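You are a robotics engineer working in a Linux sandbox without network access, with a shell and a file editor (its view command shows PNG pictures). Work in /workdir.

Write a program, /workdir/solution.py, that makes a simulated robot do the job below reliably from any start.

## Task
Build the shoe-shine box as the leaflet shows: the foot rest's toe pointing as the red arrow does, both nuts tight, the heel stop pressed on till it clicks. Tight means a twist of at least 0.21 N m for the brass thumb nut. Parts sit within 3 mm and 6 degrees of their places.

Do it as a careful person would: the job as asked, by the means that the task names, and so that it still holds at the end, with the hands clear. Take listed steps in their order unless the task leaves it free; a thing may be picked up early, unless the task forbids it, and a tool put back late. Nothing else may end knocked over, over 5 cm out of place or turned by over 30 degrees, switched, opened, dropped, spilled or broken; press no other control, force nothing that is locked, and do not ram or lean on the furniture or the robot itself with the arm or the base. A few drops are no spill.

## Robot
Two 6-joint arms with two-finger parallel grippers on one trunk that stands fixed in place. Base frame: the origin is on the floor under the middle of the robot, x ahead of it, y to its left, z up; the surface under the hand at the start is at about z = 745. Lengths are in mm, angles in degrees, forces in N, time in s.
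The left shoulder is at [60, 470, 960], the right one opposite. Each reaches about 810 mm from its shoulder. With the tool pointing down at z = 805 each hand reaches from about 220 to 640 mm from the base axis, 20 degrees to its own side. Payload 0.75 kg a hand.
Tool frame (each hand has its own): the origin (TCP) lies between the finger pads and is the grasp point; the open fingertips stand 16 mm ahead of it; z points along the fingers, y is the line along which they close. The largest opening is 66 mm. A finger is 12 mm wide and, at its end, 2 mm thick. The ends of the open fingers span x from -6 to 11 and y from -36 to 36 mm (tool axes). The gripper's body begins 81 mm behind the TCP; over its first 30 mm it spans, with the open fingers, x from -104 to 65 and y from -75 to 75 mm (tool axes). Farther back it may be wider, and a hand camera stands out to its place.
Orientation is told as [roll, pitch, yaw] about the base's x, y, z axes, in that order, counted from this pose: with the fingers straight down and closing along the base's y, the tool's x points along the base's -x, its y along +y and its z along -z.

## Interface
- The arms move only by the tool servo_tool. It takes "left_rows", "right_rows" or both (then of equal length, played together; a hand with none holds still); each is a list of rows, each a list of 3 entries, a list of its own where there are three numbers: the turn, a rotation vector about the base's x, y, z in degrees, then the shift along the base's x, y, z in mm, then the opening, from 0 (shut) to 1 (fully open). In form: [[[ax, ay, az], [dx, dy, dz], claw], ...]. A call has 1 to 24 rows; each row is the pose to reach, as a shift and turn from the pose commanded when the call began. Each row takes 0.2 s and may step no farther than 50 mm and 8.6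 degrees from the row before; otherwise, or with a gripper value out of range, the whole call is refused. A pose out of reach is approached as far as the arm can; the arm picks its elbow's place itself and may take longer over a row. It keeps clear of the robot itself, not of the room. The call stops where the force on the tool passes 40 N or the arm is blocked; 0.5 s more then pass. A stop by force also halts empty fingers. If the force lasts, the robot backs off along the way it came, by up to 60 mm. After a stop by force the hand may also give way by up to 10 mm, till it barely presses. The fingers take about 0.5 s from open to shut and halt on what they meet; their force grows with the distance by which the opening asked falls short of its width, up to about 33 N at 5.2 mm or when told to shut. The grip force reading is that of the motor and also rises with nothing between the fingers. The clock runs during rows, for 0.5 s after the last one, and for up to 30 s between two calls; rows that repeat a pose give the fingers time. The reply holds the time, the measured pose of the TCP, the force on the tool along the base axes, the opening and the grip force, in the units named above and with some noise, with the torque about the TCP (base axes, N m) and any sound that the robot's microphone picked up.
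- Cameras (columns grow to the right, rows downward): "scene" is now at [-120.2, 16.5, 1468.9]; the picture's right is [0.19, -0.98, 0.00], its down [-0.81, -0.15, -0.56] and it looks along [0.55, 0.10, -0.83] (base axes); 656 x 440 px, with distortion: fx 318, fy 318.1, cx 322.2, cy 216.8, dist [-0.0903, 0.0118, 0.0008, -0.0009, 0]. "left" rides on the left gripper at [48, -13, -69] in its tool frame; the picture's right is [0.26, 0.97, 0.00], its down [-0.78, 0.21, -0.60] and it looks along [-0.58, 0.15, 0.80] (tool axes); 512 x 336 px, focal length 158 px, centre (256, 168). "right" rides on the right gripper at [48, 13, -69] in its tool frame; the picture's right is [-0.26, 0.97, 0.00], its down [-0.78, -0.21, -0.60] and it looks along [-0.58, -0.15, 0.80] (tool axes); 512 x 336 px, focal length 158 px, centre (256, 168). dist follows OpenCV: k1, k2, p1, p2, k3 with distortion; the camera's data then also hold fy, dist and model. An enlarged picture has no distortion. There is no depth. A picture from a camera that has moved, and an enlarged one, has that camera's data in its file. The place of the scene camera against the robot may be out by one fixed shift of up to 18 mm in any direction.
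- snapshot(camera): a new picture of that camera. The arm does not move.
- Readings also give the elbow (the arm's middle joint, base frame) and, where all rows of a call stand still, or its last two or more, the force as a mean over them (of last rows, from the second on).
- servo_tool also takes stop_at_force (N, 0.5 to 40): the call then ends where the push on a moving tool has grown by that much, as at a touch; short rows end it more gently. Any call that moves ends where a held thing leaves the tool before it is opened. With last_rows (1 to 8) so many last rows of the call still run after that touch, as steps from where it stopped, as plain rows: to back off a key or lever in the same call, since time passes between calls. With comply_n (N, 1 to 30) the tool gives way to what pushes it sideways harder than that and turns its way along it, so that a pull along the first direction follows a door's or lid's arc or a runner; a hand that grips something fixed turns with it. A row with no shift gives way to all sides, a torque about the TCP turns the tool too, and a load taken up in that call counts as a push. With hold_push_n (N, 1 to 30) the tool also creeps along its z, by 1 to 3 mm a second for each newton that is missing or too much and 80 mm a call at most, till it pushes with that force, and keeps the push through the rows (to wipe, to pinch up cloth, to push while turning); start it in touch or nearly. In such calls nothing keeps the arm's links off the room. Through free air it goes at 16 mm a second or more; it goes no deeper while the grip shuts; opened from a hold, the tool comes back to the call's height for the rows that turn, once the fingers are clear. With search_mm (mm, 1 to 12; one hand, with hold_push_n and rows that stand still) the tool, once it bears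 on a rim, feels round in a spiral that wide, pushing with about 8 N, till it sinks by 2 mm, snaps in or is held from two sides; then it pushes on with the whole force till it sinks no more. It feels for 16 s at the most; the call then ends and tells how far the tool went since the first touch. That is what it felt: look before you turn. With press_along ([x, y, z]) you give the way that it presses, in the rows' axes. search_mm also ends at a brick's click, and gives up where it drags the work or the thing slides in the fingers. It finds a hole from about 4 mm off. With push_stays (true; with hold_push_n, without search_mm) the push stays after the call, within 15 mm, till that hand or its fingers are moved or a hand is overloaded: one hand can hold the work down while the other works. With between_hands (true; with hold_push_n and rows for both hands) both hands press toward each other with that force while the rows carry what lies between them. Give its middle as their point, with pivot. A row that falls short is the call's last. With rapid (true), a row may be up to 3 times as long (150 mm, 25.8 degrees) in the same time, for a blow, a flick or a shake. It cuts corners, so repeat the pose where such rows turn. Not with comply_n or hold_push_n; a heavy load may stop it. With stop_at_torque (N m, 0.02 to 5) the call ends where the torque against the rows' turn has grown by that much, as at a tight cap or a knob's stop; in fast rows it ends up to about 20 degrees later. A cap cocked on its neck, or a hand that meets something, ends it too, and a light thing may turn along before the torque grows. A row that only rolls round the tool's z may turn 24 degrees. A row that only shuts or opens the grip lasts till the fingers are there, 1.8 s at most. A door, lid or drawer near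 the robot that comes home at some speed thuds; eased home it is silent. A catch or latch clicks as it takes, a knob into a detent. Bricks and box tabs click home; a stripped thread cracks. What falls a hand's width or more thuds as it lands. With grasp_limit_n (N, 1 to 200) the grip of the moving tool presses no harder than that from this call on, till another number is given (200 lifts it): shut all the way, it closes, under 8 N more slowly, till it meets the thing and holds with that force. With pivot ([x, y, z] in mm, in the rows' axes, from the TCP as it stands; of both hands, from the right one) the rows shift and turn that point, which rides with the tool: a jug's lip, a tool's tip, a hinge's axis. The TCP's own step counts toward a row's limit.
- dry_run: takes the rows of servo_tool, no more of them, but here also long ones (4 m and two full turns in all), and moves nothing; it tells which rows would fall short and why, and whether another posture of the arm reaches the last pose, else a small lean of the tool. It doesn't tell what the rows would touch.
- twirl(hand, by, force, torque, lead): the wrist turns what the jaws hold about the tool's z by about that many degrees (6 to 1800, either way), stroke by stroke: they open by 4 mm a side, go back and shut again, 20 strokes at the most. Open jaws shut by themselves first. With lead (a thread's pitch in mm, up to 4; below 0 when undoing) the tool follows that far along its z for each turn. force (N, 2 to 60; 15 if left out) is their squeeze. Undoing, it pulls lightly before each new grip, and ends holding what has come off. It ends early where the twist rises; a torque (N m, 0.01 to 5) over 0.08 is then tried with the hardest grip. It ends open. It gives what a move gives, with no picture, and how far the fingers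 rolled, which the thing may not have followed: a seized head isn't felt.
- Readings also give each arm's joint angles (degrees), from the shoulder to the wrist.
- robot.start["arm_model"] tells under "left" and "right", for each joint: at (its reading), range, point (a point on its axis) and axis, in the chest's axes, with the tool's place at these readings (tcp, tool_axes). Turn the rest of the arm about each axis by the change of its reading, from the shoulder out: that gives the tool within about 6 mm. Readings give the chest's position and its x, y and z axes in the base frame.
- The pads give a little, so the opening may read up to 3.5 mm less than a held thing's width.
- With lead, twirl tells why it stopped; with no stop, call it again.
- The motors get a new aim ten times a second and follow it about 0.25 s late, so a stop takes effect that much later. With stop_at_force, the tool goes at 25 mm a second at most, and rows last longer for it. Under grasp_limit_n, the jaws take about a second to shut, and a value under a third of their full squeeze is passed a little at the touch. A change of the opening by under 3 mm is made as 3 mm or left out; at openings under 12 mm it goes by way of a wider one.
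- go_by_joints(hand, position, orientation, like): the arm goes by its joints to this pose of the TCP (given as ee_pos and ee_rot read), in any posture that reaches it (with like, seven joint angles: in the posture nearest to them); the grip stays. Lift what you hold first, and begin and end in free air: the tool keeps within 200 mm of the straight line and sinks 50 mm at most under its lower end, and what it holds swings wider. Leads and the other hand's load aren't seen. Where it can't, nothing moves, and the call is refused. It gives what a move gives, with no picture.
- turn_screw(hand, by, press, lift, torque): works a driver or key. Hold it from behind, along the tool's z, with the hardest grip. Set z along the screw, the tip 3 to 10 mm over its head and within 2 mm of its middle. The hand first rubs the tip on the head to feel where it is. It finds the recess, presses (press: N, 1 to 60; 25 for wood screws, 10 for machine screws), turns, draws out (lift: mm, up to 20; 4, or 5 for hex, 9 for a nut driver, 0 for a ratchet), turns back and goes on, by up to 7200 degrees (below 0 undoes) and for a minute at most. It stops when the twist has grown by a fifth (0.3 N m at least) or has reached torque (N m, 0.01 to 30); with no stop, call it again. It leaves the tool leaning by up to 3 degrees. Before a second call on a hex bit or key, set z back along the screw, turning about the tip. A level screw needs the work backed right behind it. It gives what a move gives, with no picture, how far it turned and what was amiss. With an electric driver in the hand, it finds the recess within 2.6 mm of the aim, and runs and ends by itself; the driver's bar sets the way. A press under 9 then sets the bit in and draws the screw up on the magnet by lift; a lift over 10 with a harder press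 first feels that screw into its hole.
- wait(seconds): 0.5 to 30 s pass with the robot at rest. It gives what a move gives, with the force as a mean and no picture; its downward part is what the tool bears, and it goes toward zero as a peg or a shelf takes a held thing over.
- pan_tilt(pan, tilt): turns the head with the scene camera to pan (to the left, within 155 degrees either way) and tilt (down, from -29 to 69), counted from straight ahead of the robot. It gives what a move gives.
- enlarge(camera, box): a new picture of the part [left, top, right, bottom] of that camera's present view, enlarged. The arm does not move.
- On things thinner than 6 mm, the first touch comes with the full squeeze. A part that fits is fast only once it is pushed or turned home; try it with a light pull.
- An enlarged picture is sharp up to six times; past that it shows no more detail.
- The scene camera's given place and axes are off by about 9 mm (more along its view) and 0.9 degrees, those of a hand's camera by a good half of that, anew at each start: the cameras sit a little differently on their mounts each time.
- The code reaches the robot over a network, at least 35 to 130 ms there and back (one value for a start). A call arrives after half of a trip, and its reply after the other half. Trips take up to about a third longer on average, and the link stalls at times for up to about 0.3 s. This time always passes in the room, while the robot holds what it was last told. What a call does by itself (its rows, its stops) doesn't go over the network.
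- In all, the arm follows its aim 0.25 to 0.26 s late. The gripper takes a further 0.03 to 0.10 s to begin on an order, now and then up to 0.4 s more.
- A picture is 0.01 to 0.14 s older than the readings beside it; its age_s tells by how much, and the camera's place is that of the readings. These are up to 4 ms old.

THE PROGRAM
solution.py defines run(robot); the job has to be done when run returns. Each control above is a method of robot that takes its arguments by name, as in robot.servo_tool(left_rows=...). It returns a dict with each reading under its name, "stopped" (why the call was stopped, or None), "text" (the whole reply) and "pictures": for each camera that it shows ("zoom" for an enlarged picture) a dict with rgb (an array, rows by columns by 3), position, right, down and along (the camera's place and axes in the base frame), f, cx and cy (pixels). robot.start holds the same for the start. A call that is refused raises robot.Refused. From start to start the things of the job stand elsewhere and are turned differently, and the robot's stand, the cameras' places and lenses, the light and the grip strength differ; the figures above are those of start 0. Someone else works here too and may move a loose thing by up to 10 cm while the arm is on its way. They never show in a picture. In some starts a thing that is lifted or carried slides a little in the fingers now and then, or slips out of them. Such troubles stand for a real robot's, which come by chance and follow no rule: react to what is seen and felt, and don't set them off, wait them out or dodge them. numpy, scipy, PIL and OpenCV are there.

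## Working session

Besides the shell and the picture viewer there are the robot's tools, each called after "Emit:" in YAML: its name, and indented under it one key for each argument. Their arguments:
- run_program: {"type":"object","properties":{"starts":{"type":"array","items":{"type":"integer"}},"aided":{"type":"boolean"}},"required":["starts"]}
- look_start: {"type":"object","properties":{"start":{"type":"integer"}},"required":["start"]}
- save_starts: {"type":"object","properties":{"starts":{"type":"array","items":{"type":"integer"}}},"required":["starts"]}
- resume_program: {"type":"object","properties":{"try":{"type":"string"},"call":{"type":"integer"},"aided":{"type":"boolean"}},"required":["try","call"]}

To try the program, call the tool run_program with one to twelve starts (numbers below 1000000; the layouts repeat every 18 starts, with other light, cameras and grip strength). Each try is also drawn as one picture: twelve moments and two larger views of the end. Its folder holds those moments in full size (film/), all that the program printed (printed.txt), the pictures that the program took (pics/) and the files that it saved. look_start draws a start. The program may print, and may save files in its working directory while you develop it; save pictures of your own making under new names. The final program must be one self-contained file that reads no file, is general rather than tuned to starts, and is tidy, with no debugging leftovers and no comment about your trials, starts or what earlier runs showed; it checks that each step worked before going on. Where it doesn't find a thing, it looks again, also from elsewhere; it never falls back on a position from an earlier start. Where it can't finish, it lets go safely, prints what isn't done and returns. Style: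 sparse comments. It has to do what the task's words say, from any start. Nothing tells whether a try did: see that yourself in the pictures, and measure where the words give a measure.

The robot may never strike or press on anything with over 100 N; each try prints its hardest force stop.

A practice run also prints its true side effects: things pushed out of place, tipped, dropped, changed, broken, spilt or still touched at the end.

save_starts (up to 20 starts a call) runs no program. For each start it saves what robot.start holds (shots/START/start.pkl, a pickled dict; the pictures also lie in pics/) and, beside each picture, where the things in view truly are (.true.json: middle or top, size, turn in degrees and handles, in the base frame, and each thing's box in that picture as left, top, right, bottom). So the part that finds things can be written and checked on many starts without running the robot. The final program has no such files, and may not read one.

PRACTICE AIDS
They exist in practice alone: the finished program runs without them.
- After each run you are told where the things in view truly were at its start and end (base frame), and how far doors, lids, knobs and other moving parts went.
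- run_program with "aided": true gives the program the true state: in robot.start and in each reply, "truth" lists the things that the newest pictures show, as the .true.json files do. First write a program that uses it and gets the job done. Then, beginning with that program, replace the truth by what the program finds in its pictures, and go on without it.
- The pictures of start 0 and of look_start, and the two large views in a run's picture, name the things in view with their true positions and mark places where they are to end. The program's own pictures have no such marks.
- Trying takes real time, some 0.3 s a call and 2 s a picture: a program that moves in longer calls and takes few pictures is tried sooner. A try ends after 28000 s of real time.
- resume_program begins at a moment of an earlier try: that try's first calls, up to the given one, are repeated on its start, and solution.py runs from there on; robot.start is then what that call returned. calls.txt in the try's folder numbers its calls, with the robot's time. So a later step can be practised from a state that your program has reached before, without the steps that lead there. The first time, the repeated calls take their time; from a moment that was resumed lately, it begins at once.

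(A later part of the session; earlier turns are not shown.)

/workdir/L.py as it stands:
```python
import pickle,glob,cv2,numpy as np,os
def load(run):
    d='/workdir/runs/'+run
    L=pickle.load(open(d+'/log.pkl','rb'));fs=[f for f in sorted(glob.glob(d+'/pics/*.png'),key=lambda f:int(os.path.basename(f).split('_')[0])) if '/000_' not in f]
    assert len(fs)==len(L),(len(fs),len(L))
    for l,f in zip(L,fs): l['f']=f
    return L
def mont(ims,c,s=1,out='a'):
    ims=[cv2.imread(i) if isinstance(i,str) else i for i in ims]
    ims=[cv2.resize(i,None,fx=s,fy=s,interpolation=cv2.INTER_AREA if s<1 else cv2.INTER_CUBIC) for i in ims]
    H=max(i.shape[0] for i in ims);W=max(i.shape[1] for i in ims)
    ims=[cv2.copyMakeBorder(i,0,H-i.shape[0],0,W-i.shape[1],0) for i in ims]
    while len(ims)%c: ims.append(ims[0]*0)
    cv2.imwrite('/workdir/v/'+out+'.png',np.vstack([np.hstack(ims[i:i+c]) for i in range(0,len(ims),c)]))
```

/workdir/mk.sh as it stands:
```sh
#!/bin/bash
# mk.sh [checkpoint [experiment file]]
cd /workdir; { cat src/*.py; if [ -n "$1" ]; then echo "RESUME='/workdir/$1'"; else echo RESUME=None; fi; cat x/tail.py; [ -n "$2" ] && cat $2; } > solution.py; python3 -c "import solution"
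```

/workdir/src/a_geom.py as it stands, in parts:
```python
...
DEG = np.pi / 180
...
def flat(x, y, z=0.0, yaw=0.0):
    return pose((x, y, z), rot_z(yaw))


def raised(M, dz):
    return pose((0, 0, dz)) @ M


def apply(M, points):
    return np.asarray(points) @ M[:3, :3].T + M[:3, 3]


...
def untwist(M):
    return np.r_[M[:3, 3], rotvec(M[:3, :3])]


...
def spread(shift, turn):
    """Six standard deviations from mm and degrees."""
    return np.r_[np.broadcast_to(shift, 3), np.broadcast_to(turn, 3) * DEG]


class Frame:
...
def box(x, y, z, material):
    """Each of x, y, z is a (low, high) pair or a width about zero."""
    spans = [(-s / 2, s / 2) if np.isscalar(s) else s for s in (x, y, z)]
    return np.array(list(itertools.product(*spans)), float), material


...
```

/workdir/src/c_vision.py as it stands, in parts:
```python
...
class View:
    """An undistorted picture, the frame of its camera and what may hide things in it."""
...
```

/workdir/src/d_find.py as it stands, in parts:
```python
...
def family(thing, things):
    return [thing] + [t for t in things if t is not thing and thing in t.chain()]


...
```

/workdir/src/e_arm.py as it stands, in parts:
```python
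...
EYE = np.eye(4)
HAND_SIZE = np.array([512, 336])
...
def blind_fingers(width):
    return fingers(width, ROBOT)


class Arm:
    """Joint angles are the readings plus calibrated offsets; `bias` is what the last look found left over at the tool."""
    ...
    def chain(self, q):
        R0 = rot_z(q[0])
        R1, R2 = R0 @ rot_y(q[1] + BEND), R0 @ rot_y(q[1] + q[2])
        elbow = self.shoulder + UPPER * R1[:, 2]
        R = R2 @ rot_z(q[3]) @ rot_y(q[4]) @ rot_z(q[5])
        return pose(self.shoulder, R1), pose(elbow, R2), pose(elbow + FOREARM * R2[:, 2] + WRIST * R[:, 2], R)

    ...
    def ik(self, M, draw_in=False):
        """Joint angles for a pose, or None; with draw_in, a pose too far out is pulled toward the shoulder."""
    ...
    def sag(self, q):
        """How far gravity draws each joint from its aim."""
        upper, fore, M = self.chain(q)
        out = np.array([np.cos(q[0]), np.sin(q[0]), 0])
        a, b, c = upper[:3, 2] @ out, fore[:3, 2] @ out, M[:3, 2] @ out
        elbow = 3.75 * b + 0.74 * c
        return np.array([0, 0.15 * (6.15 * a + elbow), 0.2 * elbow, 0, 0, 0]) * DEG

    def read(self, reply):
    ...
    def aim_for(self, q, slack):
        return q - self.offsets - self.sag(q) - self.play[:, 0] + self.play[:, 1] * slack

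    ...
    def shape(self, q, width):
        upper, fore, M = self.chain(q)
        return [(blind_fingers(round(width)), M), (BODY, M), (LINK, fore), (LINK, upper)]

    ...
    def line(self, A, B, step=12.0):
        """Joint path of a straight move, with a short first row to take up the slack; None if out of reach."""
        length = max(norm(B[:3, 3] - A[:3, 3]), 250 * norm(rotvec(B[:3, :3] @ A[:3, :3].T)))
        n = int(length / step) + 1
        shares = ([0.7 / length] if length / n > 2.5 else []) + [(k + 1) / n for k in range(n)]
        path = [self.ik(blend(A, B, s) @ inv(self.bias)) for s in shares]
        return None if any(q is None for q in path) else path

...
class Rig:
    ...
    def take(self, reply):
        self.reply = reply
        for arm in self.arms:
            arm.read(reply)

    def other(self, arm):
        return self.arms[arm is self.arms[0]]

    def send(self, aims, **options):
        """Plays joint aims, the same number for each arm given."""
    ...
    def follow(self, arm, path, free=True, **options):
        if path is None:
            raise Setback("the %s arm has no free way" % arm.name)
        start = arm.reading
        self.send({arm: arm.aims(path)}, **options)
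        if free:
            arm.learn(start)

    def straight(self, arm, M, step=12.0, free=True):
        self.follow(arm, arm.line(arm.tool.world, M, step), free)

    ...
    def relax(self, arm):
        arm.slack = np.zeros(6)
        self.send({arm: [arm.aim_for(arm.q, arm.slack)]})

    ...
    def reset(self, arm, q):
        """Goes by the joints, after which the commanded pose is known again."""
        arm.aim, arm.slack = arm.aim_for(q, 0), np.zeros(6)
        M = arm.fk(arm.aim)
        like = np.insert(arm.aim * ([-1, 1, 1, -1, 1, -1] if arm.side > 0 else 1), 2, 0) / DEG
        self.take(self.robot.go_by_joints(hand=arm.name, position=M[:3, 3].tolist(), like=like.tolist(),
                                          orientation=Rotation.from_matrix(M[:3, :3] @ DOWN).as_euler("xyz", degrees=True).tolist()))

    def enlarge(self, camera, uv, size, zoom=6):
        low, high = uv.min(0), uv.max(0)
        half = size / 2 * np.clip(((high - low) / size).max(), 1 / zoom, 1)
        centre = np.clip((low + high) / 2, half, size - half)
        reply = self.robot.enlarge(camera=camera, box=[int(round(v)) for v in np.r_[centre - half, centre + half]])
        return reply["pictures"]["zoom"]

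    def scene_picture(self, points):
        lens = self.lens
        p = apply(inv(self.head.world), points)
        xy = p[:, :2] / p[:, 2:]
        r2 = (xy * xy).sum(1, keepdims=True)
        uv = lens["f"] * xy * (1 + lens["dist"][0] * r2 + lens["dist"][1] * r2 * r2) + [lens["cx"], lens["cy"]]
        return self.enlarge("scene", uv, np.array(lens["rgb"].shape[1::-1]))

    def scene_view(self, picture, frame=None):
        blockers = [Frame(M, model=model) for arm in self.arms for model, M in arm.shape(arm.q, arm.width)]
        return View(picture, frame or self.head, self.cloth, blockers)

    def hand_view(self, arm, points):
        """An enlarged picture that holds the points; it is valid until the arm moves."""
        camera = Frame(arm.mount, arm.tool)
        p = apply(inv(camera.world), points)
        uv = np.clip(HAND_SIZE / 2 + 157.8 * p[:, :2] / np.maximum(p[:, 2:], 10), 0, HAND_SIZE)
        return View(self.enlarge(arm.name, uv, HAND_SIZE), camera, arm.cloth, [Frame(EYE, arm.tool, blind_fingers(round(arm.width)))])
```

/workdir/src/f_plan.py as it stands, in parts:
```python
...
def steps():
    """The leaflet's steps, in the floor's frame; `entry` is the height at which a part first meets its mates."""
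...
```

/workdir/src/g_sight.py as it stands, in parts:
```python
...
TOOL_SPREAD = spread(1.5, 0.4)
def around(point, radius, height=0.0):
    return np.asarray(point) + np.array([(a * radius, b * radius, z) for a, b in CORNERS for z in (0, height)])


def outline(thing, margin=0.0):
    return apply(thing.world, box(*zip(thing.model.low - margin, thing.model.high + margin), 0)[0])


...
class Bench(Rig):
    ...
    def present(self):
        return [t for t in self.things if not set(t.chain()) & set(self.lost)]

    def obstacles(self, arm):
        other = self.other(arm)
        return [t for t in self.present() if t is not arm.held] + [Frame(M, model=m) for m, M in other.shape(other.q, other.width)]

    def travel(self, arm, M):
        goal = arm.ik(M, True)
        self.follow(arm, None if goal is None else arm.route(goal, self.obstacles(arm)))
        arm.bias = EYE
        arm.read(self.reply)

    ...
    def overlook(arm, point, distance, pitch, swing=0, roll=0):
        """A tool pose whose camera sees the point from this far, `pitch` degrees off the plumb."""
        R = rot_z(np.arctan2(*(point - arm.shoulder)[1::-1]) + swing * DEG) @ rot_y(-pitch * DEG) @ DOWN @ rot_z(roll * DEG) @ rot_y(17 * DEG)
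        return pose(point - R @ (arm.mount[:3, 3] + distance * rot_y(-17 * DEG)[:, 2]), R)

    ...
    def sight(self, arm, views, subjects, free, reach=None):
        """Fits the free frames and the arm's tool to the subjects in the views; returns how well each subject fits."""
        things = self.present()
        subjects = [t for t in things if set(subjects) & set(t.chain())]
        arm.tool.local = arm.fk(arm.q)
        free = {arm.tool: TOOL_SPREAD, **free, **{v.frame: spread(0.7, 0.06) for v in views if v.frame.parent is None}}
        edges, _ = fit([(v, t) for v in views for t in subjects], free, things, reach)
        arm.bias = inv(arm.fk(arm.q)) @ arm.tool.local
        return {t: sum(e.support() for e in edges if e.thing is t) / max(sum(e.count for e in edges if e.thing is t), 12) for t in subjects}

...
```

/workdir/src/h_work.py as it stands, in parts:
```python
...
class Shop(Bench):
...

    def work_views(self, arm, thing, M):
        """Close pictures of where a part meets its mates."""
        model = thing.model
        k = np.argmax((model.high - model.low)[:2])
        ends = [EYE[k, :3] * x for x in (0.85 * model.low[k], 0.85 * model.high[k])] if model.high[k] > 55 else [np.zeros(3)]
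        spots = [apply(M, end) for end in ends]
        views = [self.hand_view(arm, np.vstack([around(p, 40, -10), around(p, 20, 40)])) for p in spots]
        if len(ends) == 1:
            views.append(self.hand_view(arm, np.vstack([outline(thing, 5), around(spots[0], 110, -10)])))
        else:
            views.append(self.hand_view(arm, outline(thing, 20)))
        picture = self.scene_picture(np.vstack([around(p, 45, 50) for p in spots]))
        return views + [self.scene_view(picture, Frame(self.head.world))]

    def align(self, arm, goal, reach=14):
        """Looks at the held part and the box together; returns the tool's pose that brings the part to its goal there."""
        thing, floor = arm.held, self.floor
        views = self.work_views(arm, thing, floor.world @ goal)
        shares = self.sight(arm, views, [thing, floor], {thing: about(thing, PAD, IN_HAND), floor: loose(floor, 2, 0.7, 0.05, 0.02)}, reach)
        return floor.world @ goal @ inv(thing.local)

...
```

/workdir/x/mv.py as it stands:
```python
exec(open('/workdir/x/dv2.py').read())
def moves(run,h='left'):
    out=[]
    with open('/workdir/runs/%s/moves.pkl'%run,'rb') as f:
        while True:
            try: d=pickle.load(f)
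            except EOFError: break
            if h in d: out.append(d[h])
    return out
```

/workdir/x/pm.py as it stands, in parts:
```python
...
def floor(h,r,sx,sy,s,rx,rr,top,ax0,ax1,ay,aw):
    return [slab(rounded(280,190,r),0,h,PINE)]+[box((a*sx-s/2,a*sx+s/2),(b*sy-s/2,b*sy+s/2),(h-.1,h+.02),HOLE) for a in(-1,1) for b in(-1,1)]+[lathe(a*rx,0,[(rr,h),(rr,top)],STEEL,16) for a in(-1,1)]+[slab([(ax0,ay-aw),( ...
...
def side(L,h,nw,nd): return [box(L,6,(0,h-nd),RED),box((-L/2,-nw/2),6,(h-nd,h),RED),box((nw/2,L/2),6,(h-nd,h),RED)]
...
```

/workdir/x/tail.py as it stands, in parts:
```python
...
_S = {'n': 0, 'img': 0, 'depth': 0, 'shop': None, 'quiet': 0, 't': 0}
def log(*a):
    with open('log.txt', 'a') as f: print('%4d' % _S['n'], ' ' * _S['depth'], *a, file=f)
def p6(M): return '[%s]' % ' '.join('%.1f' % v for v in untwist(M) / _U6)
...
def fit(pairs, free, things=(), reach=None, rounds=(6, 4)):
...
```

```bash
cd /workdir; python3 - <<'E'
import pickle,numpy as np
np.set_printoptions(precision=2,suppress=True,linewidth=170)
L=pickle.load(open('runs/010_start1/log.pkl','rb'))
for tag in('slow','fast','dither'):
  for h in('left','right'):
    a=np.array([l['q'][h]-l['cmd'][h] for l in L if l['tag']==tag]);p=np.array([l['p'][h][:3,3] for l in L if l['tag']==tag])
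    print(tag,h,a.mean(0),a.std(0),p.std(0))
a=np.array([l['q']['left'] for l in L if l['tag']=='all']);print(np.diff(a,axis=0).T[:, :24])
E
```

```text
slow left [-0.4   0.27  1.45 -0.01 -0.3   0.57] [0.07 0.08 0.13 0.09 0.14 0.09] [0.36 0.35 0.3 ]
slow right [-0.34  0.59  1.01 -0.06 -0.11  0.45] [0.05 0.11 0.15 0.08 0.14 0.17] [0.34 0.35 0.26]
fast left [-0.32  0.21  1.48  0.05 -0.27  0.52] [0.08 0.12 0.23 0.11 0.27 0.17] [0.31 0.42 0.45]
fast right [-0.34  0.59  0.88  0.01 -0.03  0.39] [0.09 0.16 0.24 0.15 0.22 0.16] [0.58 0.42 0.35]
dither left [-0.03  0.86  1.03 -0.05 -0.25  0.09] [0.06 0.06 0.1  0.08 0.17 0.09] [0.46 0.66 0.4 ]
dither right [-0.11  1.32  0.59 -0.06  0.09  0.01] [0.05 0.05 0.1  0.09 0.14 0.08] [0.57 0.63 0.59]
[[ 0.02  0.    0.01  0.01  0.01  0.26  0.02  0.    0.01  0.01  0.    0.01 -0.02  0.01  0.01  0.01  0.01  0.01  0.01  0.25  0.03  0.01  0.01  0.  ]
 [ 0.03  0.02  0.01  0.01  0.01 -0.06  0.03 -0.    0.02  0.01 -0.    0.01  0.26 -0.04  0.01  0.04  0.01 -0.02  0.05  0.03  0.01  0.01  0.02  0.  ]
 [-0.04 -0.05 -0.03 -0.02 -0.02  0.08 -0.04 -0.01 -0.01 -0.02  0.   -0.02 -0.19  0.05 -0.02 -0.06 -0.02  0.01 -0.05 -0.08 -0.02 -0.02 -0.01  0.  ]
 [ 0.    0.    0.    0.    0.   -0.31  0.    0.    0.    0.   -0.    0.   -0.   -0.02 -0.01  0.    0.    0.    0.   -0.2   0.   -0.01  0.    0.  ]
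 [ 0.02  0.03  0.02  0.01  0.01  0.03  0.02  0.02 -0.01  0.01 -0.    0.01  0.53 -0.1   0.    0.02  0.01  0.01  0.01  0.09  0.01  0.   -0.01  0.  ]
 [ 0.02 -0.    0.01  0.01  0.01 -0.08  0.02 -0.    0.01  0.01 -0.1   0.01 -0.34  0.02 -0.09  0.01  0.01  0.01  0.01 -0.01  0.03 -0.09  0.01  0.  ]]
```

```bash
cd /workdir; cat > x/e1.py <<'E'
def experiment(self, extra):
    arm = self.arms[0]; thing = arm.held; floor = self.floor
    step = steps()[1][1]; M = min(step.poses, key=lambda M: norm(untwist(inv(floor.world @ M) @ thing.world)[3:]))
    arm.play[:, 0] = 0; arm.play[:, 1] = np.array([.25, .75, .4, .15, .2, .35]) * DEG; arm.learn = lambda s: None
    rng = np.random.default_rng(1)
    def H(h, off=(0, 0, 0)): return floor.world @ raised(M, step.entry + h) @ flat(off[0], off[1], 0, off[2] * DEG) @ inv(thing.local)
    def rel(): return untwist(inv(floor.world @ raised(M, step.entry)) @ thing.world) / _U6
    for trial in range(18):
        kind = ('search', 'wiggle', 'peck')[trial % 3]
        self.straight(arm, H(14), 5, False)
        _S['quiet'] = 1; self.align(arm, raised(M, step.entry + 14)); _S['quiet'] = 0
        off = rng.normal(0, 1, 3) * [.8, .8, .25]
        self.straight(arm, H(-4, off), 2.5, False); r0 = rel(); t0 = _S['t']; note = ''
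        if r0[2] > -2:
            if kind == 'search':
                self.take(self.robot.servo_tool(left_rows=[[[0, 0, 0], [0, 0, 0], 0]] * 2, hold_push_n=8, search_mm=5, press_along=[0, 0, -1]))
                note = [l for l in self.reply['text'].split('\n') if not l.startswith(('left', 'right', 'chest', 'head', 'time'))]
            elif kind == 'wiggle':
                for rad in (1.5, 3, 4.5):
                    path = [arm.ik(H(-5, off + [rad * np.cos(a), rad * np.sin(a), 0.25 * rad * np.sin(1.5 * a)]) @ inv(arm.bias)) for a in np.arange(17) * np.pi / 4]
                    self.follow(arm, path + [arm.ik(H(-5, off) @ inv(arm.bias))], False); note += ' %s' % rel()[:3]
                    if rel()[2] < -2: break
            else:
                for k in range(8):
                    off = off - .7 * rel()[[0, 1, 5]]
                    self.follow(arm, arm.line(arm.tool.world, H(8, off + [2, 2, 0]), 5) + arm.line(H(8, off + [2, 2, 0]), H(4, off), 2) + arm.line(H(4, off), H(-4, off), 2)[1:], False); note += ' %s' % rel()[[0, 1, 5]]
                    if rel()[2] < -2: break
        r1 = rel(); log('TRIAL', kind, r0, '->', r1, 'IN' if r1[2] < -2 else 'OUT', '%.0fs' % (_S['t'] - t0), arm.force, note)
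        if kind == 'search' and r0[2] > -2:
            self.take(self.robot.servo_tool(left_rows=[[[0, 0, 0], [0, 0, z], 0] for z in np.linspace(2, 22 - r1[2], 10).tolist()]))
            self.reset(arm, arm.ik(H(22) @ inv(arm.bias)))
        else:
            self.straight(arm, raised(arm.tool.world, 8 - r1[2]), 3, False)
E
./mk.sh runs/012_start0/ck/365.pkl x/e1.py; tail -3 runs/012_start0/calls.txt
```

```text
368 429.6 s enlarge
369 429.7 s enlarge
370 429.8 s enlarge
```

Emit:
resume_program:
  try: "runs/012_start0"
  call: 365

```text
start 0: the program ran to its end; ended at 573 s after 131 calls; force stops 0; side effects: sb side1 is still touched; picture: runs/013_start0/film.png
truly, at the start (base frame, mm): shine box floor middle [450.0, 6.0, 817.0], turned 5.0 degrees; grooved corner post middle [634.0, 198.0, 800.0], turned -123.0 degrees; grooved corner post middle [731.0, 453.0, 800.0], turned -158.0 degrees; grooved corner post middle [424.0, 205.0, 800.0], turned -22.0 degrees; grooved corner post middle [529.0, 477.0, 806.0], turned 8.0 degrees; notched side wall middle [451.0, 390.0, 778.0], turned -90.0 degrees; tall end wall middle [545.0, 390.0, 792.0], turned -90.0 degrees; notched side wall middle [498.0, 390.0, 778.0], turned -90.0 degrees; tall end wall middle [592.0, 390.0, 792.0], turned -90.0 degrees; eared divider middle [404.0, 390.0, 778.0], turned -90.0 degrees; cross rail middle [637.0, -339.0, 752.0], turned 96.0 degrees; turned pillar middle [390.0, -298.0, 767.0], turned -83.0 degrees; cross rail middle [513.0, -398.0, 752.0], turned -87.0 degrees; turned pillar middle [475.0, -336.0, 767.0], turned 180.0 degrees; long bridge bar middle [463.0, -159.0, 757.0], turned -3.0 degrees; sole-shaped foot rest middle [708.0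, -248.0, 756.0], turned -175.0 degrees
truly, at the end (base frame, mm): shine box floor middle [299.0, 109.0, 817.0], turned 90.0 degrees; grooved corner post middle [366.0, 221.0, 807.0], turned 0.0 degrees; grooved corner post middle [233.0, 221.0, 807.0], turned 88.0 degrees; grooved corner post middle [233.0, -3.0, 807.0], turned -180.0 degrees; grooved corner post middle [365.0, -3.0, 807.0], turned -90.0 degrees; notched side wall middle [226.0, 109.0, 793.0], turned -90.0 degrees; tall end wall middle [545.0, 390.0, 792.0], turned -90.0 degrees; notched side wall middle [224.0, 108.0, 889.0], turned -91.0 degrees; tall end wall middle [592.0, 390.0, 792.0], turned -90.0 degrees; eared divider middle [404.0, 390.0, 778.0], turned -90.0 degrees; cross rail middle [637.0, -339.0, 752.0], turned 96.0 degrees; turned pillar middle [390.0, -298.0, 767.0], turned -83.0 degrees; cross rail middle [513.0, -398.0, 752.0], turned -87.0 degrees; turned pillar middle [475.0, -336.0, 767.0], turned 180.0 degrees; long bridge bar middle [463.0, -159.0, 757.0], turned -3.0 degrees; sole-shaped foot rest middle [708.0, -248.0, 756.0], turned -175.0 degrees
```

```bash
cd /workdir; grep "TRIAL\|off \[\|STOP\|SOUND" runs/013_start0/log.txt | cut -c1-330
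```

```text
 371    off [0.1 -1.6 -1.4 -0.1 0.2 -0.2]
 372  TRIAL search [-1.88 -0.23 -2.43  0.    0.37  0.09] -> [-1.88 -0.23 -2.43  0.    0.37  0.09] IN 0s [0.5 0.6 3.8] 
 378    off [-1.3 -0.6 1.8 -0.0 0.6 -0.1]
 380  TRIAL wiggle [-0.89 -0.92 -1.76 -0.1   0.2  -0.18] -> [-0.51 -0.37 -4.36 -0.15  0.12  0.22] IN 4s [ 0.1  2.5 -0.6]  [-0.51 -0.37 -4.36]
 386    off [1.5 -0.4 1.4 -0.1 -0.9 -0.3]
 387  TRIAL peck [-1.88 -0.95 -2.13  0.01  0.08 -0.33] -> [-1.88 -0.95 -2.13  0.01  0.08 -0.33] IN 0s [1.1 0.8 3.7] 
 393    off [0.7 -0.5 0.6 0.1 0.2 -0.1]
 394  TRIAL search [ 0.33 -1.21 -2.04 -0.21  0.34 -0.05] -> [ 0.33 -1.21 -2.04 -0.21  0.34 -0.05] IN 0s [0.6 0.1 3.9] 
 400    off [0.5 0.7 2.0 -0.3 -0.3 0.1]
 401  TRIAL wiggle [-1.28 -1.14 -2.05 -0.14  0.29 -0.04] -> [-1.28 -1.14 -2.05 -0.14  0.29 -0.04] IN 0s [ 0.  -0.9  5.3] 
 407    off [1.2 -0.5 1.7 0.1 -0.1 -0.3]
 408  TRIAL peck [-0.41 -1.89 -2.33 -0.36  0.06 -0.47] -> [-0.41 -1.89 -2.33 -0.36  0.06 -0.47] IN 0s [0.2 1.  3.7] 
 414    off [0.6 0.2 2.9 -0.4 0.0 0.1]
 416  STOPPED servo_tool stopped in row 2 (left hand): it sank and bears again, or is held from two sides; the commanded pose is now the measured one
 416  TRIAL search [-0.77 -0.8  -1.79 -0.16  0.19 -0.4 ] -> [  5.82  -4.73 -31.87   0.5   -1.98   0.87] IN 20s [-0.5 -1.1 -0.9] ['the left tool went since the first touch: [5.0, 4.6, -18.3]', 'stopped in row 2 (left hand): it sank and bears again, or is held from two sides; the commanded pose is now the measured one']
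 423    off [-3.8 -0.3 0.6 -0.1 3.2 0.2]
 424  TRIAL wiggle [-1.    0.84 -2.46  0.21  0.19  0.26] -> [-1.    0.84 -2.46  0.21  0.19  0.26] IN 0s [-1.3  3.2  2.7] 
 430    off [0.5 -1.1 1.5 -0.3 -1.0 0.0]
 431  TRIAL peck [-4.08 -2.3  -3.14 -0.12  0.19 -0.08] -> [-4.08 -2.3  -3.14 -0.12  0.19 -0.08] IN 0s [-0.5 -1.   3.4] 
 437    off [-0.8 -1.3 0.8 -0.1 0.5 0.1]
 438  TRIAL search [-1.93 -1.23 -4.12 -0.11  0.05  0.14] -> [-1.93 -1.23 -4.12 -0.11  0.05  0.14] IN 0s [ 0.7 -0.1  0.6] 
 444    off [-0.7 -0.6 -0.3 0.2 0.3 0.0]
 445  TRIAL wiggle [ 1.08 -2.62 -4.18 -0.25  0.08 -0.15] -> [ 1.08 -2.62 -4.18 -0.25  0.08 -0.15] IN 0s [-1.   0.3  1.9] 
 451    off [0.6 0.3 1.4 -0.1 0.6 0.3]
 453  TRIAL peck [-1.05 -0.71 -1.72 -0.14  0.33  0.32] -> [-0.27 -0.31 -3.08 -0.2   0.16 -0.27] IN 3s [0.3 0.  3.7]  [-0.27 -0.31 -0.27]
 459    off [0.1 -0.6 -0.1 0.1 0.3 0.1]
 460  TRIAL search [-1.4  -2.49 -4.5  -0.34  0.34  0.26] -> [-1.4  -2.49 -4.5  -0.34  0.34  0.26] IN 0s [1.  0.3 1.1] 
 466    off [0.6 0.6 -0.0 0.0 -0.3 -0.0]
 467  TRIAL wiggle [-2.55 -0.8  -3.52 -0.06  0.11 -0.12] -> [-2.55 -0.8  -3.52 -0.06  0.11 -0.12] IN 0s [0.1 0.1 4.3] 
 473    off [0.3 -1.0 1.0 -0.1 -0.1 0.2]
 474  TRIAL peck [-1.7  -0.91 -3.4  -0.2   0.25  0.07] -> [-1.7  -0.91 -3.4  -0.2   0.25  0.07] IN 0s [1.5 0.1 4.6] 
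 480    off [-1.1 -0.2 1.3 -0.3 0.7 -0.0]
 481  TRIAL search [-0.64 -1.04 -3.17 -0.24  0.18 -0.51] -> [-0.64 -1.04 -3.17 -0.24  0.18 -0.51] IN 0s [0.2 0.9 2.6] 
 487    off [-0.3 -1.2 -0.6 -0.1 0.1 -0.1]
 488  TRIAL wiggle [-1.17 -0.8  -3.52 -0.11  0.29  0.3 ] -> [-1.17 -0.8  -3.52 -0.11  0.29  0.3 ] IN 0s [ 0.5 -0.4  3.3] 
 494    off [-0.1 -0.3 0.7 -0.2 0.4 -0.1]
 495  TRIAL peck [-1.89 -0.62 -3.16 -0.19  0.16 -0.26] -> [-1.89 -0.62 -3.16 -0.19  0.16 -0.26] IN 0s [0.7 0.9 4.4] 
```

```bash
cd /workdir; tail -28 runs/012_start0/log.txt | head -14 | cut -c1-220; python3 -c "
from L import *
n=sorted(glob.glob('runs/012_start0/ov/*_0.jpg'))[-1][:-6];mont([n+'_%d.jpg'%k for k in range(4)],2,1.3)"
```

```text
 356     mv miss [ 0.37  0.38 -1.23] [0.15 0.19 0.12] F [-2.3  5.2  0.2] w 4.8
 357     mv miss [ 0.82  0.47 -1.21] [ 0.24  0.02 -0.18] F [ 3.  -4.4  0.2] w 4.8
 358     mv miss [ 0.64 -0.18  0.03] [-0.02 -0.2  -0.21] F [ 4.6 -4.6 -0.6] w 4.8
 359     mv miss [ 0.12 -0.3   0.02] [-0.04 -0.11 -0.1 ] F [ 1.2 -1.6 -1.1] w 4.8
 363   fit#125 floo:0.69/204 side:0.27/178 side:0.54/624 post:0.72/209 post:0.33/211 post:0.77/251 | T[-0.6 -1.5 0.9 -0.0 0.2 -0.1] side[-0.1 0.6 -0.3 0.7 0.1 0.0] floo[0.0 -0.2 0.0 0.0 -0.0 0.0]
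 363     off [-0.4 1.1 0.8 0.1 -0.0 -0.1]
 364     mv miss [-0.44  0.32  0.45] [0.1  0.13 0.03] F [-1.5 -0.3  1.3] w 4.8
 365     mv miss [ 0.39  0.05 -0.17] [ 0.02  0.01 -0.01] F [ 1.3 -1.5  0.9] w 4.8
 365   CK
 366     mv miss [ 1.04 -0.42  6.66] [-0.23 -0.23  0.  ] F [ 0.7 -0.2 11.8] w 4.8
 370   fit#126 floo:0.59/206 side:0.26/154 side:0.56/632 post:0.68/207 post:0.32/218 post:0.75/238 | T[-0.6 -1.9 -1.0 -1.0 -0.2 -0.0] side[0.3 1.8 -0.2 2.0 -0.4 0.0] floo[-0.3 -0.9 0.0 0.0 -0.0 -0.0]
 370     off [-0.2 1.0 2.3 0.8 0.2 -0.0]
 370  Traceback (most recent call last):
  File "solution.py", line 1733, in run
```

View /workdir/v/a.png

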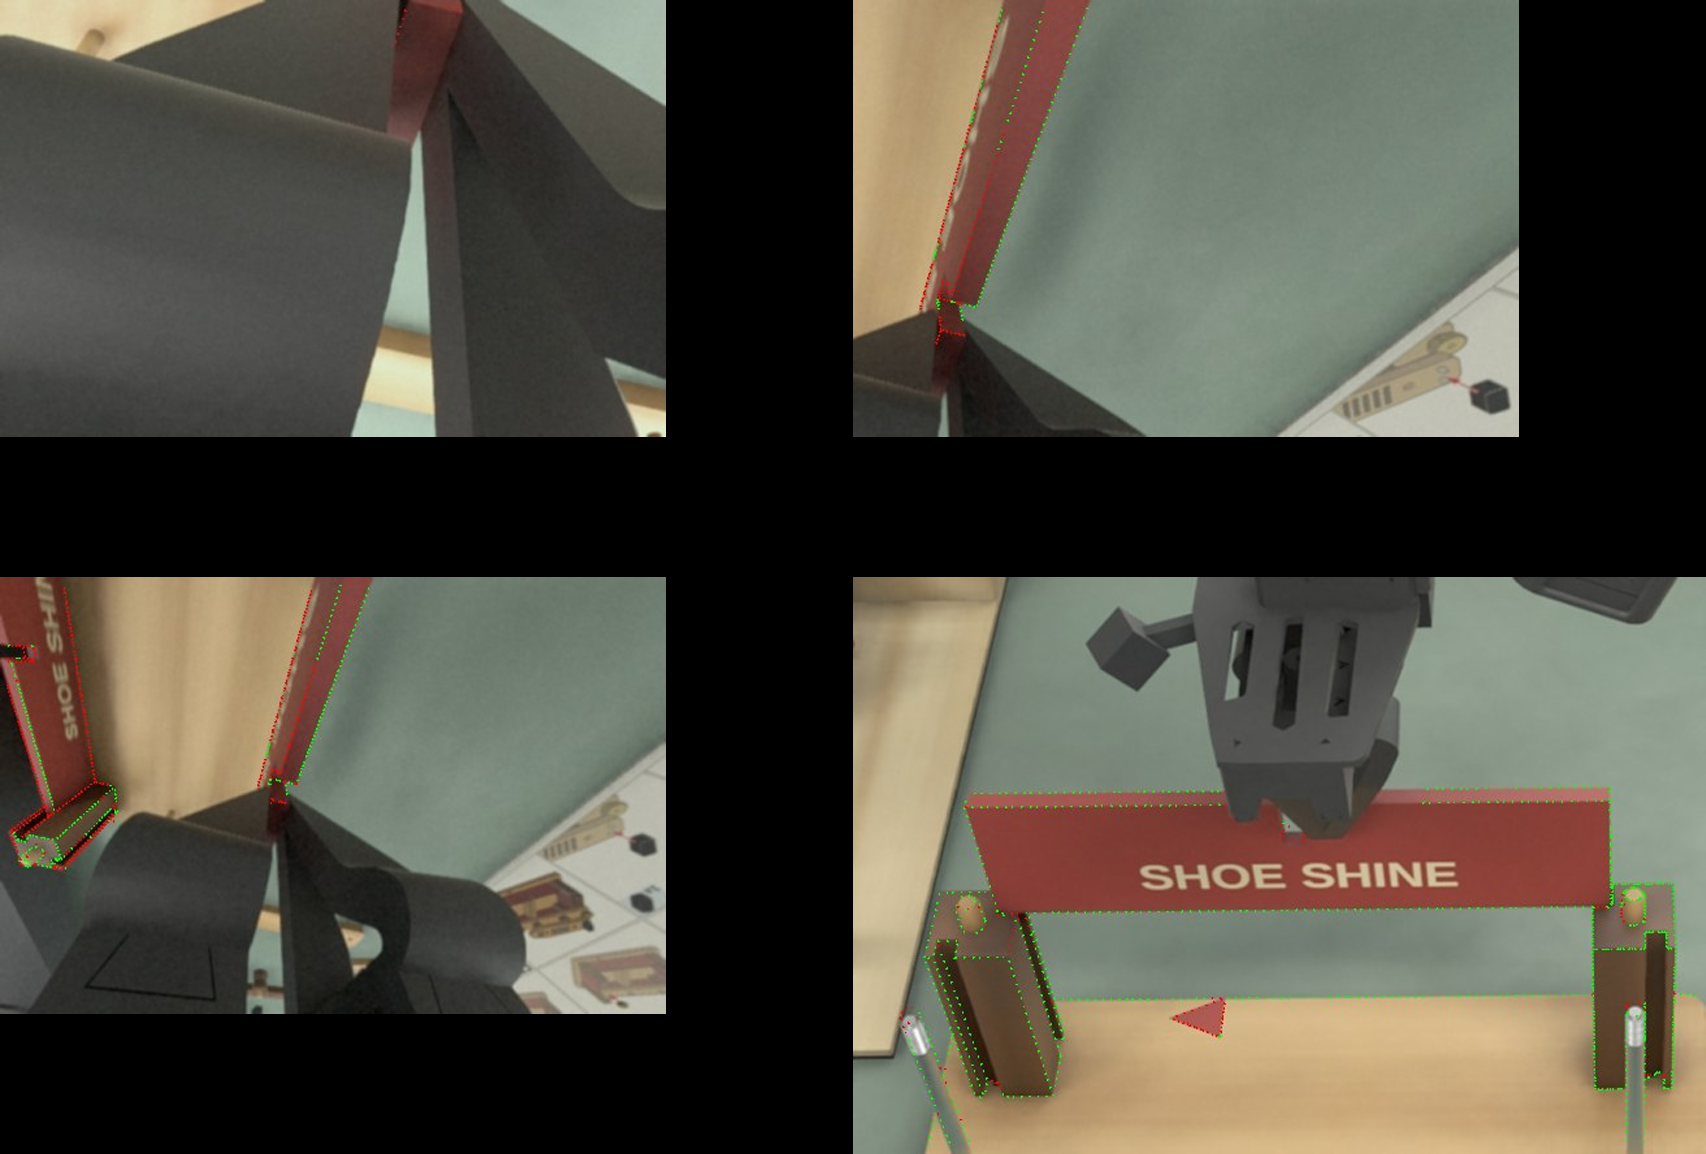

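```bash
cd /workdir; cat > t23.py <<'E'
exec(open('x/mv.py').read())
for run,h in(('012_start0','left'),('012_start4','left'),('012_start0','right'),('012_start4','right')):
    arm=Arm(h);M=moves(run,h);print(run,h,len(M))
    for j in range(6):
        X=[];y=[];kind=[]
        for m in M:
            tr=np.vstack([m['aim0'],m['track']]);q=m['r1']+m['off'];d=np.diff(tr[:,j])/DEG
            if abs(m['F'][2])>4.5 or abs(m['r1']-m['r0'])[j]<.7*DEG or abs(m['slack'][j])<1: continue
            s=m['slack'][j];nz=d[np.abs(d)>1e-6]
            if len(nz)==0 or np.sign(nz[-1])!=s: continue
            last=abs(nz[-1]);k=len(d)-np.nonzero(np.abs(d)>1e-6)[0][-1]
            e=(tr[-1]-m['r1']+arm.sag(q))[j]/DEG;g=arm.sag(q)[j]/DEG if j in(1,2) else 0
            X.append([1,g,s,s*g,s*min(last,3)]);y.append(e);kind.append(last)
        X=np.array(X);y=np.array(y);kind=np.array(kind)
        if len(y)<8: continue
        b=np.linalg.solve(X.T@X+1e-3*np.eye(5),X.T@y);r=y-X@b;b0=np.linalg.lstsq(X[:,[0,2]],y,rcond=None)[0]
        print(' q%d n%d'%(j,len(y)),b,'res %.2f slow %.2f'%(r.std(),r[kind<1].std() if (kind<1).sum()>2 else 0),'| simple',b0,'%.2f'%(y-X[:,[0,2]]@b0).std())
E
python3 t23.py
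```

```text
012_start0 left 198
 q0 n29 [-0.03  0.    0.28  0.   -0.06] res 0.14 slow 0.05 | simple [-0.02  0.17] 0.15
 q1 n60 [-0.15  0.17  0.18  0.52  0.05] res 0.18 slow 0.19 | simple [0.07 0.76] 0.24
 q2 n61 [ 0.44 -0.62  0.85 -0.78  0.08] res 0.33 slow 0.27 | simple [0.02 0.4 ] 0.34
 q3 n29 [-0.09  0.    0.05  0.    0.15] res 0.29 slow 0.34 | simple [-0.07  0.24] 0.33
 q4 n61 [-0.03  0.    0.11  0.   -0.03] res 0.23 slow 0.17 | simple [-0.02  0.06] 0.23
 q5 n35 [-0.02  0.    0.18  0.    0.13] res 0.30 slow 0.37 | simple [-0.05  0.37] 0.34
012_start4 left 99
 q0 n22 [-0.06  0.    0.39  0.   -0.09] res 0.19 slow 0.18 | simple [-0.09  0.22] 0.21
 q1 n37 [-0.31  0.23 -0.05  0.71  0.06] res 0.33 slow 0.22 | simple [-0.03  0.74] 0.43
 q2 n37 [ 0.98 -1.25 -0.75  1.45  0.19] res 0.56 slow 0.31 | simple [0.09 0.55] 0.61
 q3 n14 [-0.07  0.    0.06  0.    0.24] res 0.16 slow 0.07 | simple [-0.02  0.4 ] 0.33
 q4 n40 [-0.04  0.   -0.08  0.    0.1 ] res 0.39 slow 0.48 | simple [-0.03  0.09] 0.40
 q5 n21 [-0.01  0.    0.18  0.    0.09] res 0.26 slow 0.13 | simple [0.  0.3] 0.29
012_start0 right 23
 q0 n12 [-0.09  0.    0.33  0.   -0.05] res 0.21 slow 0.07 | simple [-0.09  0.21] 0.22
 q1 n13 [-0.   -0.12  0.17  0.48  0.03] res 0.23 slow 0.36 | simple [-0.05  0.61] 0.28
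 q2 n13 [-2.49  3.64  3.04 -3.32  0.05] res 0.38 slow 0.10 | simple [0.26 0.61] 0.39
 q4 n13 [-0.09  0.    0.1   0.    0.06] res 0.25 slow 0.12 | simple [-0.09  0.2 ] 0.26
 q5 n11 [0.02 0.   0.04 0.   0.14] res 0.15 slow 0.06 | simple [0.02 0.33] 0.22
012_start4 right 23
 q0 n12 [-0.17  0.    0.3   0.   -0.07] res 0.19 slow 0.09 | simple [-0.16  0.13] 0.21
 q1 n13 [ 0.15 -0.15  0.17  0.17  0.15] res 0.28 slow 0.14 | simple [0.05 0.53] 0.30
 q2 n13 [-4.43  6.05  3.39 -4.23  0.18] res 0.59 slow 0.00 | simple [0.29 0.4 ] 0.63
 q3 n9 [0.05 0.   0.03 0.   0.15] res 0.09 slow 0.11 | simple [-0.01  0.23] 0.19
 q4 n15 [-0.2   0.    0.26  0.    0.11] res 0.26 slow 0.29 | simple [-0.17  0.41] 0.28
 q5 n12 [-0.08  0.    0.02  0.    0.12] res 0.19 slow 0.07 | simple [-0.1   0.23] 0.24
```

```bash
cd /workdir; python3 - <<'E'
p='src/e_arm.py';s=open(p).read()
s=s.replace('''        return View(self.enlarge(arm.name, uv, HAND_SIZE), camera, arm.cloth, [Frame(EYE, arm.tool, blind_fingers(round(arm.width)))])''',
'''        other = self.other(arm)
        blockers = [Frame(EYE, arm.tool, blind_fingers(round(arm.width)))] + [Frame(M, model=m) for m, M in other.shape(other.q, other.width)]
        return View(self.enlarge(arm.name, uv, HAND_SIZE), camera, arm.cloth, blockers)''')
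open(p,'w').write(s)
p='src/h_work.py';s=open(p).read()
i=s.index('    def work_views');j=s.index('    def align')
s=s[:i]+'''    def stand_by(self, arm):
        """Sets the idle hand where its camera sees the box from the side."""
        self.travel(arm, self.overlook(arm, apply(self.floor.world, (0, 0, 90)), 470, 62, -14 * arm.side))
        self.relax(arm)

    def work_views(self, arm, thing, M):
        """Pictures from all three cameras of where a part meets its mates."""
        model, things = thing.model, self.present()
        zone = np.vstack([apply(M, box(*zip(model.low - 22, np.minimum(model.high, (999, 999, 40)) + 12), 0)[0]), around(M[:3, 3], 60, -30)])
        views = [self.hand_view(arm, np.vstack([zone, outline(thing, 5)])), self.hand_view(self.other(arm), zone),
                 self.scene_view(self.scene_picture(zone), Frame(self.head.world))]
        still = [t for t in family(self.floor, things) if t is not thing]
        for view, frame in ((views[1], self.other(arm).tool), (views[2], views[2].frame)):
            fit([(view, t) for t in still], {frame: spread(2, 0.25)}, things, 24, (5,))
        return views

'''+s[j:]
open(p,'w').write(s)
p='src/g_sight.py';s=open(p).read()
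s=s.replace('''        free = {arm.tool: TOOL_SPREAD, **free, **{v.frame: spread(0.7, 0.06) for v in views if v.frame.parent is None}}
''','''        free = {arm.tool: TOOL_SPREAD, **free, **{v.frame.chain()[-1]: spread(1, 0.15) for v in views if v.frame.parent is not arm.tool}}
''')
open(p,'w').write(s)
E
cat > x/e1.py <<'E'
def experiment(self, extra):
    arm = self.arms[0]; thing = arm.held; floor = self.floor
    step = steps()[1][0]; M = min(step.poses, key=lambda M: norm(untwist(inv(floor.world @ M) @ thing.world)[3:]))
    arm.play[:, 0] = 0; arm.play[:, 1] = W = np.array([.25, .75, .4, .15, .2, .35]) * DEG; arm.learn = lambda s: None
    rng = np.random.default_rng(1)
    self.stand_by(self.arms[1])
    def H(h, off=(0, 0, 0)): return floor.world @ raised(M, step.entry + h) @ flat(off[0], off[1], 0, off[2] * DEG) @ inv(thing.local)
    def Q(h, off=(0, 0, 0)): return arm.ik(H(h, off) @ inv(arm.bias))
    def rel(): return untwist(inv(floor.world @ raised(M, step.entry)) @ thing.world) / _U6
    sg = np.array([1, 1, -1, -1, 1, -1]); A = np.array([.55, 1.15, .85, .45, .5, .6]) * DEG
    def shake(qs, amps, pat=None):
        arm.slack = np.zeros(6); self.send({arm: [arm.aim_for(q, 0) + a * A * (sg * (-1) ** k if pat is None else pat(k)) for k, (q, a) in enumerate(zip(qs, amps))]})
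    def calm(q): shake([q] * 9, np.r_[np.linspace(1, .3, 8), 0])
    for trial in range(15):
        kind = ('dither', 'wiggle', 'quad')[trial % 3]
        self.straight(arm, H(12), 5, False); q = Q(9); calm(q); e0 = rel(); arm.play[:, 0] += arm.q - q
        _S['quiet'] = trial > 1; self.align(arm, raised(M, step.entry + 9)); _S['quiet'] = 0
        q = Q(9); calm(q); e1 = rel(); arm.play[:, 0] += .5 * (arm.q - q)
        off = rng.normal(0, 1, 3) * [.5, .5, .15]; t0 = _S['t']
        hs = np.r_[6, 3, np.linspace(1, -6, 16), [-6] * 6]
        if kind == 'dither': shake([Q(h, off) for h in hs], np.r_[[1] * 18, np.linspace(1, .3, 5), 0])
        if kind == 'quad': shake([Q(h, off) for h in hs], np.r_[[1] * 18, np.linspace(1, .3, 5), 0], lambda k: sg * np.array([(1, 1, -1, -1)[k % 4], (-1) ** k, (-1) ** k, (1, -1, -1, 1)[k % 4], (1, 1, 1, -1, -1, -1)[k % 6], (1, 1, -1, -1, -1)[k % 5]]))
        if kind == 'wiggle':
            self.follow(arm, [Q(h, off + r * np.array([np.cos(k * .9), np.sin(k * .9), .2 * np.sin(k * 1.4)])) for k, (h, r) in enumerate(zip(hs, np.r_[0, 0, [2] * 19, 1, 0, 0]))], False)
        r1 = rel(); F = arm.force; b = arm.bias; h0 = thing.local
        _S['quiet'] = trial > 1; self.align(arm, raised(M, step.entry - 3)); _S['quiet'] = 0
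        log('TRIAL', kind, 'calm', e0[:3] - [0, 0, 9], e1[:3] - [0, 0, 9], 'off', off, 'read', r1[[0, 1, 2, 5]], F, 'seen', rel(), 'dbias', p6(inv(b) @ arm.bias))
        self.straight(arm, raised(arm.tool.world, 12), 3, False)
E
./mk.sh runs/012_start0/ck/365.pkl x/e1.py
```

```text
(no output)
```

Emit:
resume_program:
  try: "runs/012_start0"
  call: 365

```text
start 0: the program ran to its end; ended at 662 s after 168 calls; force stops 0; side effects: sb side1 is still touched; picture: runs/014_start0/film.png
truly, at the start (base frame, mm): shine box floor middle [450.0, 6.0, 817.0], turned 5.0 degrees; grooved corner post middle [634.0, 198.0, 800.0], turned -123.0 degrees; grooved corner post middle [731.0, 453.0, 800.0], turned -158.0 degrees; grooved corner post middle [424.0, 205.0, 800.0], turned -22.0 degrees; grooved corner post middle [529.0, 477.0, 806.0], turned 8.0 degrees; notched side wall middle [451.0, 390.0, 778.0], turned -90.0 degrees; tall end wall middle [545.0, 390.0, 792.0], turned -90.0 degrees; notched side wall middle [498.0, 390.0, 778.0], turned -90.0 degrees; tall end wall middle [592.0, 390.0, 792.0], turned -90.0 degrees; eared divider middle [404.0, 390.0, 778.0], turned -90.0 degrees; cross rail middle [637.0, -339.0, 752.0], turned 96.0 degrees; turned pillar middle [390.0, -298.0, 767.0], turned -83.0 degrees; cross rail middle [513.0, -398.0, 752.0], turned -87.0 degrees; turned pillar middle [475.0, -336.0, 767.0], turned 180.0 degrees; long bridge bar middle [463.0, -159.0, 757.0], turned -3.0 degrees; sole-shaped foot rest middle [708.0, -248.0, 756.0], turned -175.0 degrees
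truly, at the end (base frame, mm): shine box floor middle [299.0, 109.0, 817.0], turned 90.0 degrees; grooved corner post middle [365.0, 221.0, 807.0], turned 0.0 degrees; grooved corner post middle [233.0, 221.0, 807.0], turned 90.0 degrees; grooved corner post middle [233.0, -3.0, 807.0], turned 180.0 degrees; grooved corner post middle [365.0, -3.0, 807.0], turned -90.0 degrees; notched side wall middle [225.0, 109.0, 793.0], turned -90.0 degrees; tall end wall middle [545.0, 390.0, 792.0], turned -90.0 degrees; notched side wall middle [373.0, 109.0, 881.0], turned -90.0 degrees; tall end wall middle [592.0, 390.0, 792.0], turned -90.0 degrees; eared divider middle [404.0, 390.0, 778.0], turned -90.0 degrees; cross rail middle [637.0, -339.0, 752.0], turned 96.0 degrees; turned pillar middle [390.0, -298.0, 767.0], turned -83.0 degrees; cross rail middle [513.0, -398.0, 752.0], turned -87.0 degrees; turned pillar middle [475.0, -336.0, 767.0], turned 180.0 degrees; long bridge bar middle [463.0, -159.0, 757.0], turned -3.0 degrees; sole-shaped foot rest middle [708.0, -248.0, 756.0], turned -175.0 degrees
```

```bash
cd /workdir; d=$(ls -d runs/* | tail -1); grep "TRIAL\|STOP\|SOUND\|Error" $d/log.txt | cut -c12-330; grep "fit#[1-6] " $d/log.txt | cut -c1-250;  python3 -c "
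from L import *
mont(['$d/ov/006_%d.jpg'%k for k in range(3)],2,1.3)"
```

```text
 dither calm [-0.25 -1.68  2.68] [ 1.53 -0.58  0.98] off [0.17 0.41 0.05] read [-0.98  0.91 -4.5   0.28] [-2.2  1.4  0.2] seen [-0.82 -0.4  -4.44  0.19  0.26  0.16] dbias [0.4 1.1 -0.1 0.1 -0.1 0.1]
 wiggle calm [-0.47  1.04 -0.55] [-0.19  0.69 -1.08] off [-0.65  0.45  0.07] read [-1.21 -0.26 -5.15  0.18] [-2.   2.   0.6] seen [-4.88 -0.39 -6.28  0.08  4.77  0.1 ] dbias [0.0 0.4 0.6 0.0 -0.2 0.1]
 quad calm [ 0.45 -0.23 -3.12] [-0.66 -0.92  0.56] off [-0.27  0.29  0.05] read [-1.33 -0.81 -2.03 -0.14] [ 1.7 -3.1 -0.4] seen [-1.18 -1.27 -2.37 -0.33  0.69 -0.14] dbias [0.2 0.6 0.8 0.0 0.3 -0.1]
 dither calm [1.53 0.92 0.7 ] [-2.8  -1.48 -0.14] off [0.15 0.01 0.08] read [-0.28  0.14 -3.41  0.12] [-1.4  1.6 -0.9] seen [-0.45 -0.5  -3.45 -0.18  0.46  0.07] dbias [-0.2 0.5 0.6 0.1 0.4 0.0]
 wiggle calm [0.08 0.63 0.37] [ 0.53 -0.53  1.04] off [-0.37 -0.08 -0.07] read [-0.15 -1.51 -3.94 -0.02] [-3.   5.1  1. ] seen [-2.65 -1.68 -4.9  -0.21  3.94  0.14] dbias [0.3 0.5 1.0 0.1 0.3 -0.2]
 quad calm [-1.09 -0.43  1.35] [ 1.33  0.68 -1.64] off [ 0.3   0.02 -0.04] read [-0.67 -0.8  -5.98 -0.15] [-0.2  0.2 -0.4] seen [-0.71 -1.25 -5.86 -0.18  0.73 -0.21] dbias [0.2 0.4 0.2 -0.0 -0.1 0.0]
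 dither calm [-0.66 -1.33  2.41] [-0.16  1.76 -1.28] off [-0.39 -0.13  0.  ] read [-0.4  -0.05 -7.11  0.07] [-0.2 -0.7 -1.4] seen [-0.19 -0.65 -6.95  0.25  0.04  0.09] dbias [0.2 0.4 -0.4 -0.0 0.0 -0.0]
 wiggle calm [ 1.31  0.84 -3.99] [-1.18 -0.23 -1.63] off [-0.14  0.65  0.15] read [ 0.63  0.5  -3.8   0.14] [-3.2  4.7 -0.8] seen [ 0.75 -0.18 -3.97  0.8  -0.1   0.16] dbias [-0.1 0.4 0.7 0.3 -0.4 0.4]
 quad calm [-0.78 -2.01  4.61] [-0.49  1.17  0.81] off [-1.36 -0.94 -0.03] read [-1.5  -1.28 -6.86 -0.11] [ 2.7 -2.8  0.5] seen [-1.43 -1.65 -7.19 -0.49  0.49 -0.15] dbias [0.1 0.4 0.3 -0.1 -0.2 -0.0]
 dither calm [ 0.78  0.58 -0.6 ] [ 0.58  1.15 -2.35] off [-0.21  0.11  0.03] read [-0.11 -0.49 -5.87 -0.01] [-0.6  0.9 -1. ] seen [-0.03 -0.75 -6.02 -0.06  0.08  0.05] dbias [0.1 0.3 0.6 -0.0 -0.2 0.1]
 wiggle calm [0.74 0.43 0.66] [-1.05  0.11 -0.23] off [ 1.06 -0.56 -0.06] read [ 0.97 -0.94 -7.78 -0.14] [-2.4  3.  -0.8] seen [ 1.05 -1.23 -8.09  0.03 -0.04 -0.19] dbias [0.0 0.3 0.6 -0.1 -0.1 0.1]
 quad calm [ 0.12 -0.97 -2.37] [-0.35 -0.16 -0.81] off [1.02 0.32 0.1 ] read [ 1.46 -0.56 -2.43 -0.01] [-1.6  3.4 -0.6] seen [ 1.44 -0.72 -2.5  -0.23  0.19 -0.01] dbias [-0.1 0.1 0.5 0.2 -0.1 0.1]
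 dither calm [1.91 0.33 0.62] [-0.85  0.34  1.91] off [-0.26 -0.82  0.03] read [-4.23 -2.73 -2.02 -0.11] [ 1.7 -2.8  1.7] seen [-5.17 -2.22 -3.21 -1.17  2.96 -0.18] dbias [0.1 0.2 1.8 -0.2 -0.0 -0.2]
 wiggle calm [-2.54 -0.78  0.16] [ 1.74  0.03 -3.53] off [ 0.05 -0.61 -0.1 ] read [ 0.37 -0.8  -4.08 -0.17] [-2.2  3.9 -0.5] seen [ 0.51 -1.17 -4.73 -0.18  0.02 -0.08] dbias [0.1 0.1 0.6 -0.1 -0.1 -0.0]
 quad calm [-0.66 -0.23  2.44] [ 1.31  1.88 -0.26] off [-0.04 -0.47 -0.01] read [-0.08 -1.59 -6.16 -0.14] [ 0.4 -1.2 -1.1] seen [ 0.02 -1.62 -6.3  -0.33  0.11 -0.08] dbias [0.1 -0.1 -0.0 -0.2 -0.2 -0.0]
 373  fit#1 floo:0.76/298 post:0.68/339 post:0.77/218 | T[1.2 2.5 -0.5 0.3 0.0 -0.0]
 373  fit#2 floo:0.71/238 post:0.71/234 post:0.78/276 | T[-0.2 1.9 2.3 0.0 0.0 -0.0]
 373  fit#3 floo:0.72/545 side:0.29/53 side:0.63/698 post:0.69/576 post:0.29/98 post:0.78/486 | T[-0.6 -1.7 0.7 -0.7 0.0 0.1] side[0.2 1.2 0.6 1.2 0.0 0.2] floo[0.2 -0.5 0.0 0.0 -0.0 0.0]
 378  fit#4 floo:0.77/303 post:0.61/296 post:0.76/240 | T[0.2 2.0 -2.8 0.2 0.2 0.2]
 378  fit#5 floo:0.73/248 post:0.68/208 post:0.77/221 | T[-1.8 -2.0 3.1 -0.2 0.1 -0.0]
 378  fit#6 floo:0.74/558 side:0.27/42 side:0.66/633 post:0.64/524 post:0.23/96 post:0.76/471 | T[-0.2 -0.6 0.5 -0.7 -0.0 0.3] side[0.0 0.1 -0.0 0.1 -0.0 0.1] floo[0.1 0.3 -0.0 -0.0 -0.0 0.1]
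```

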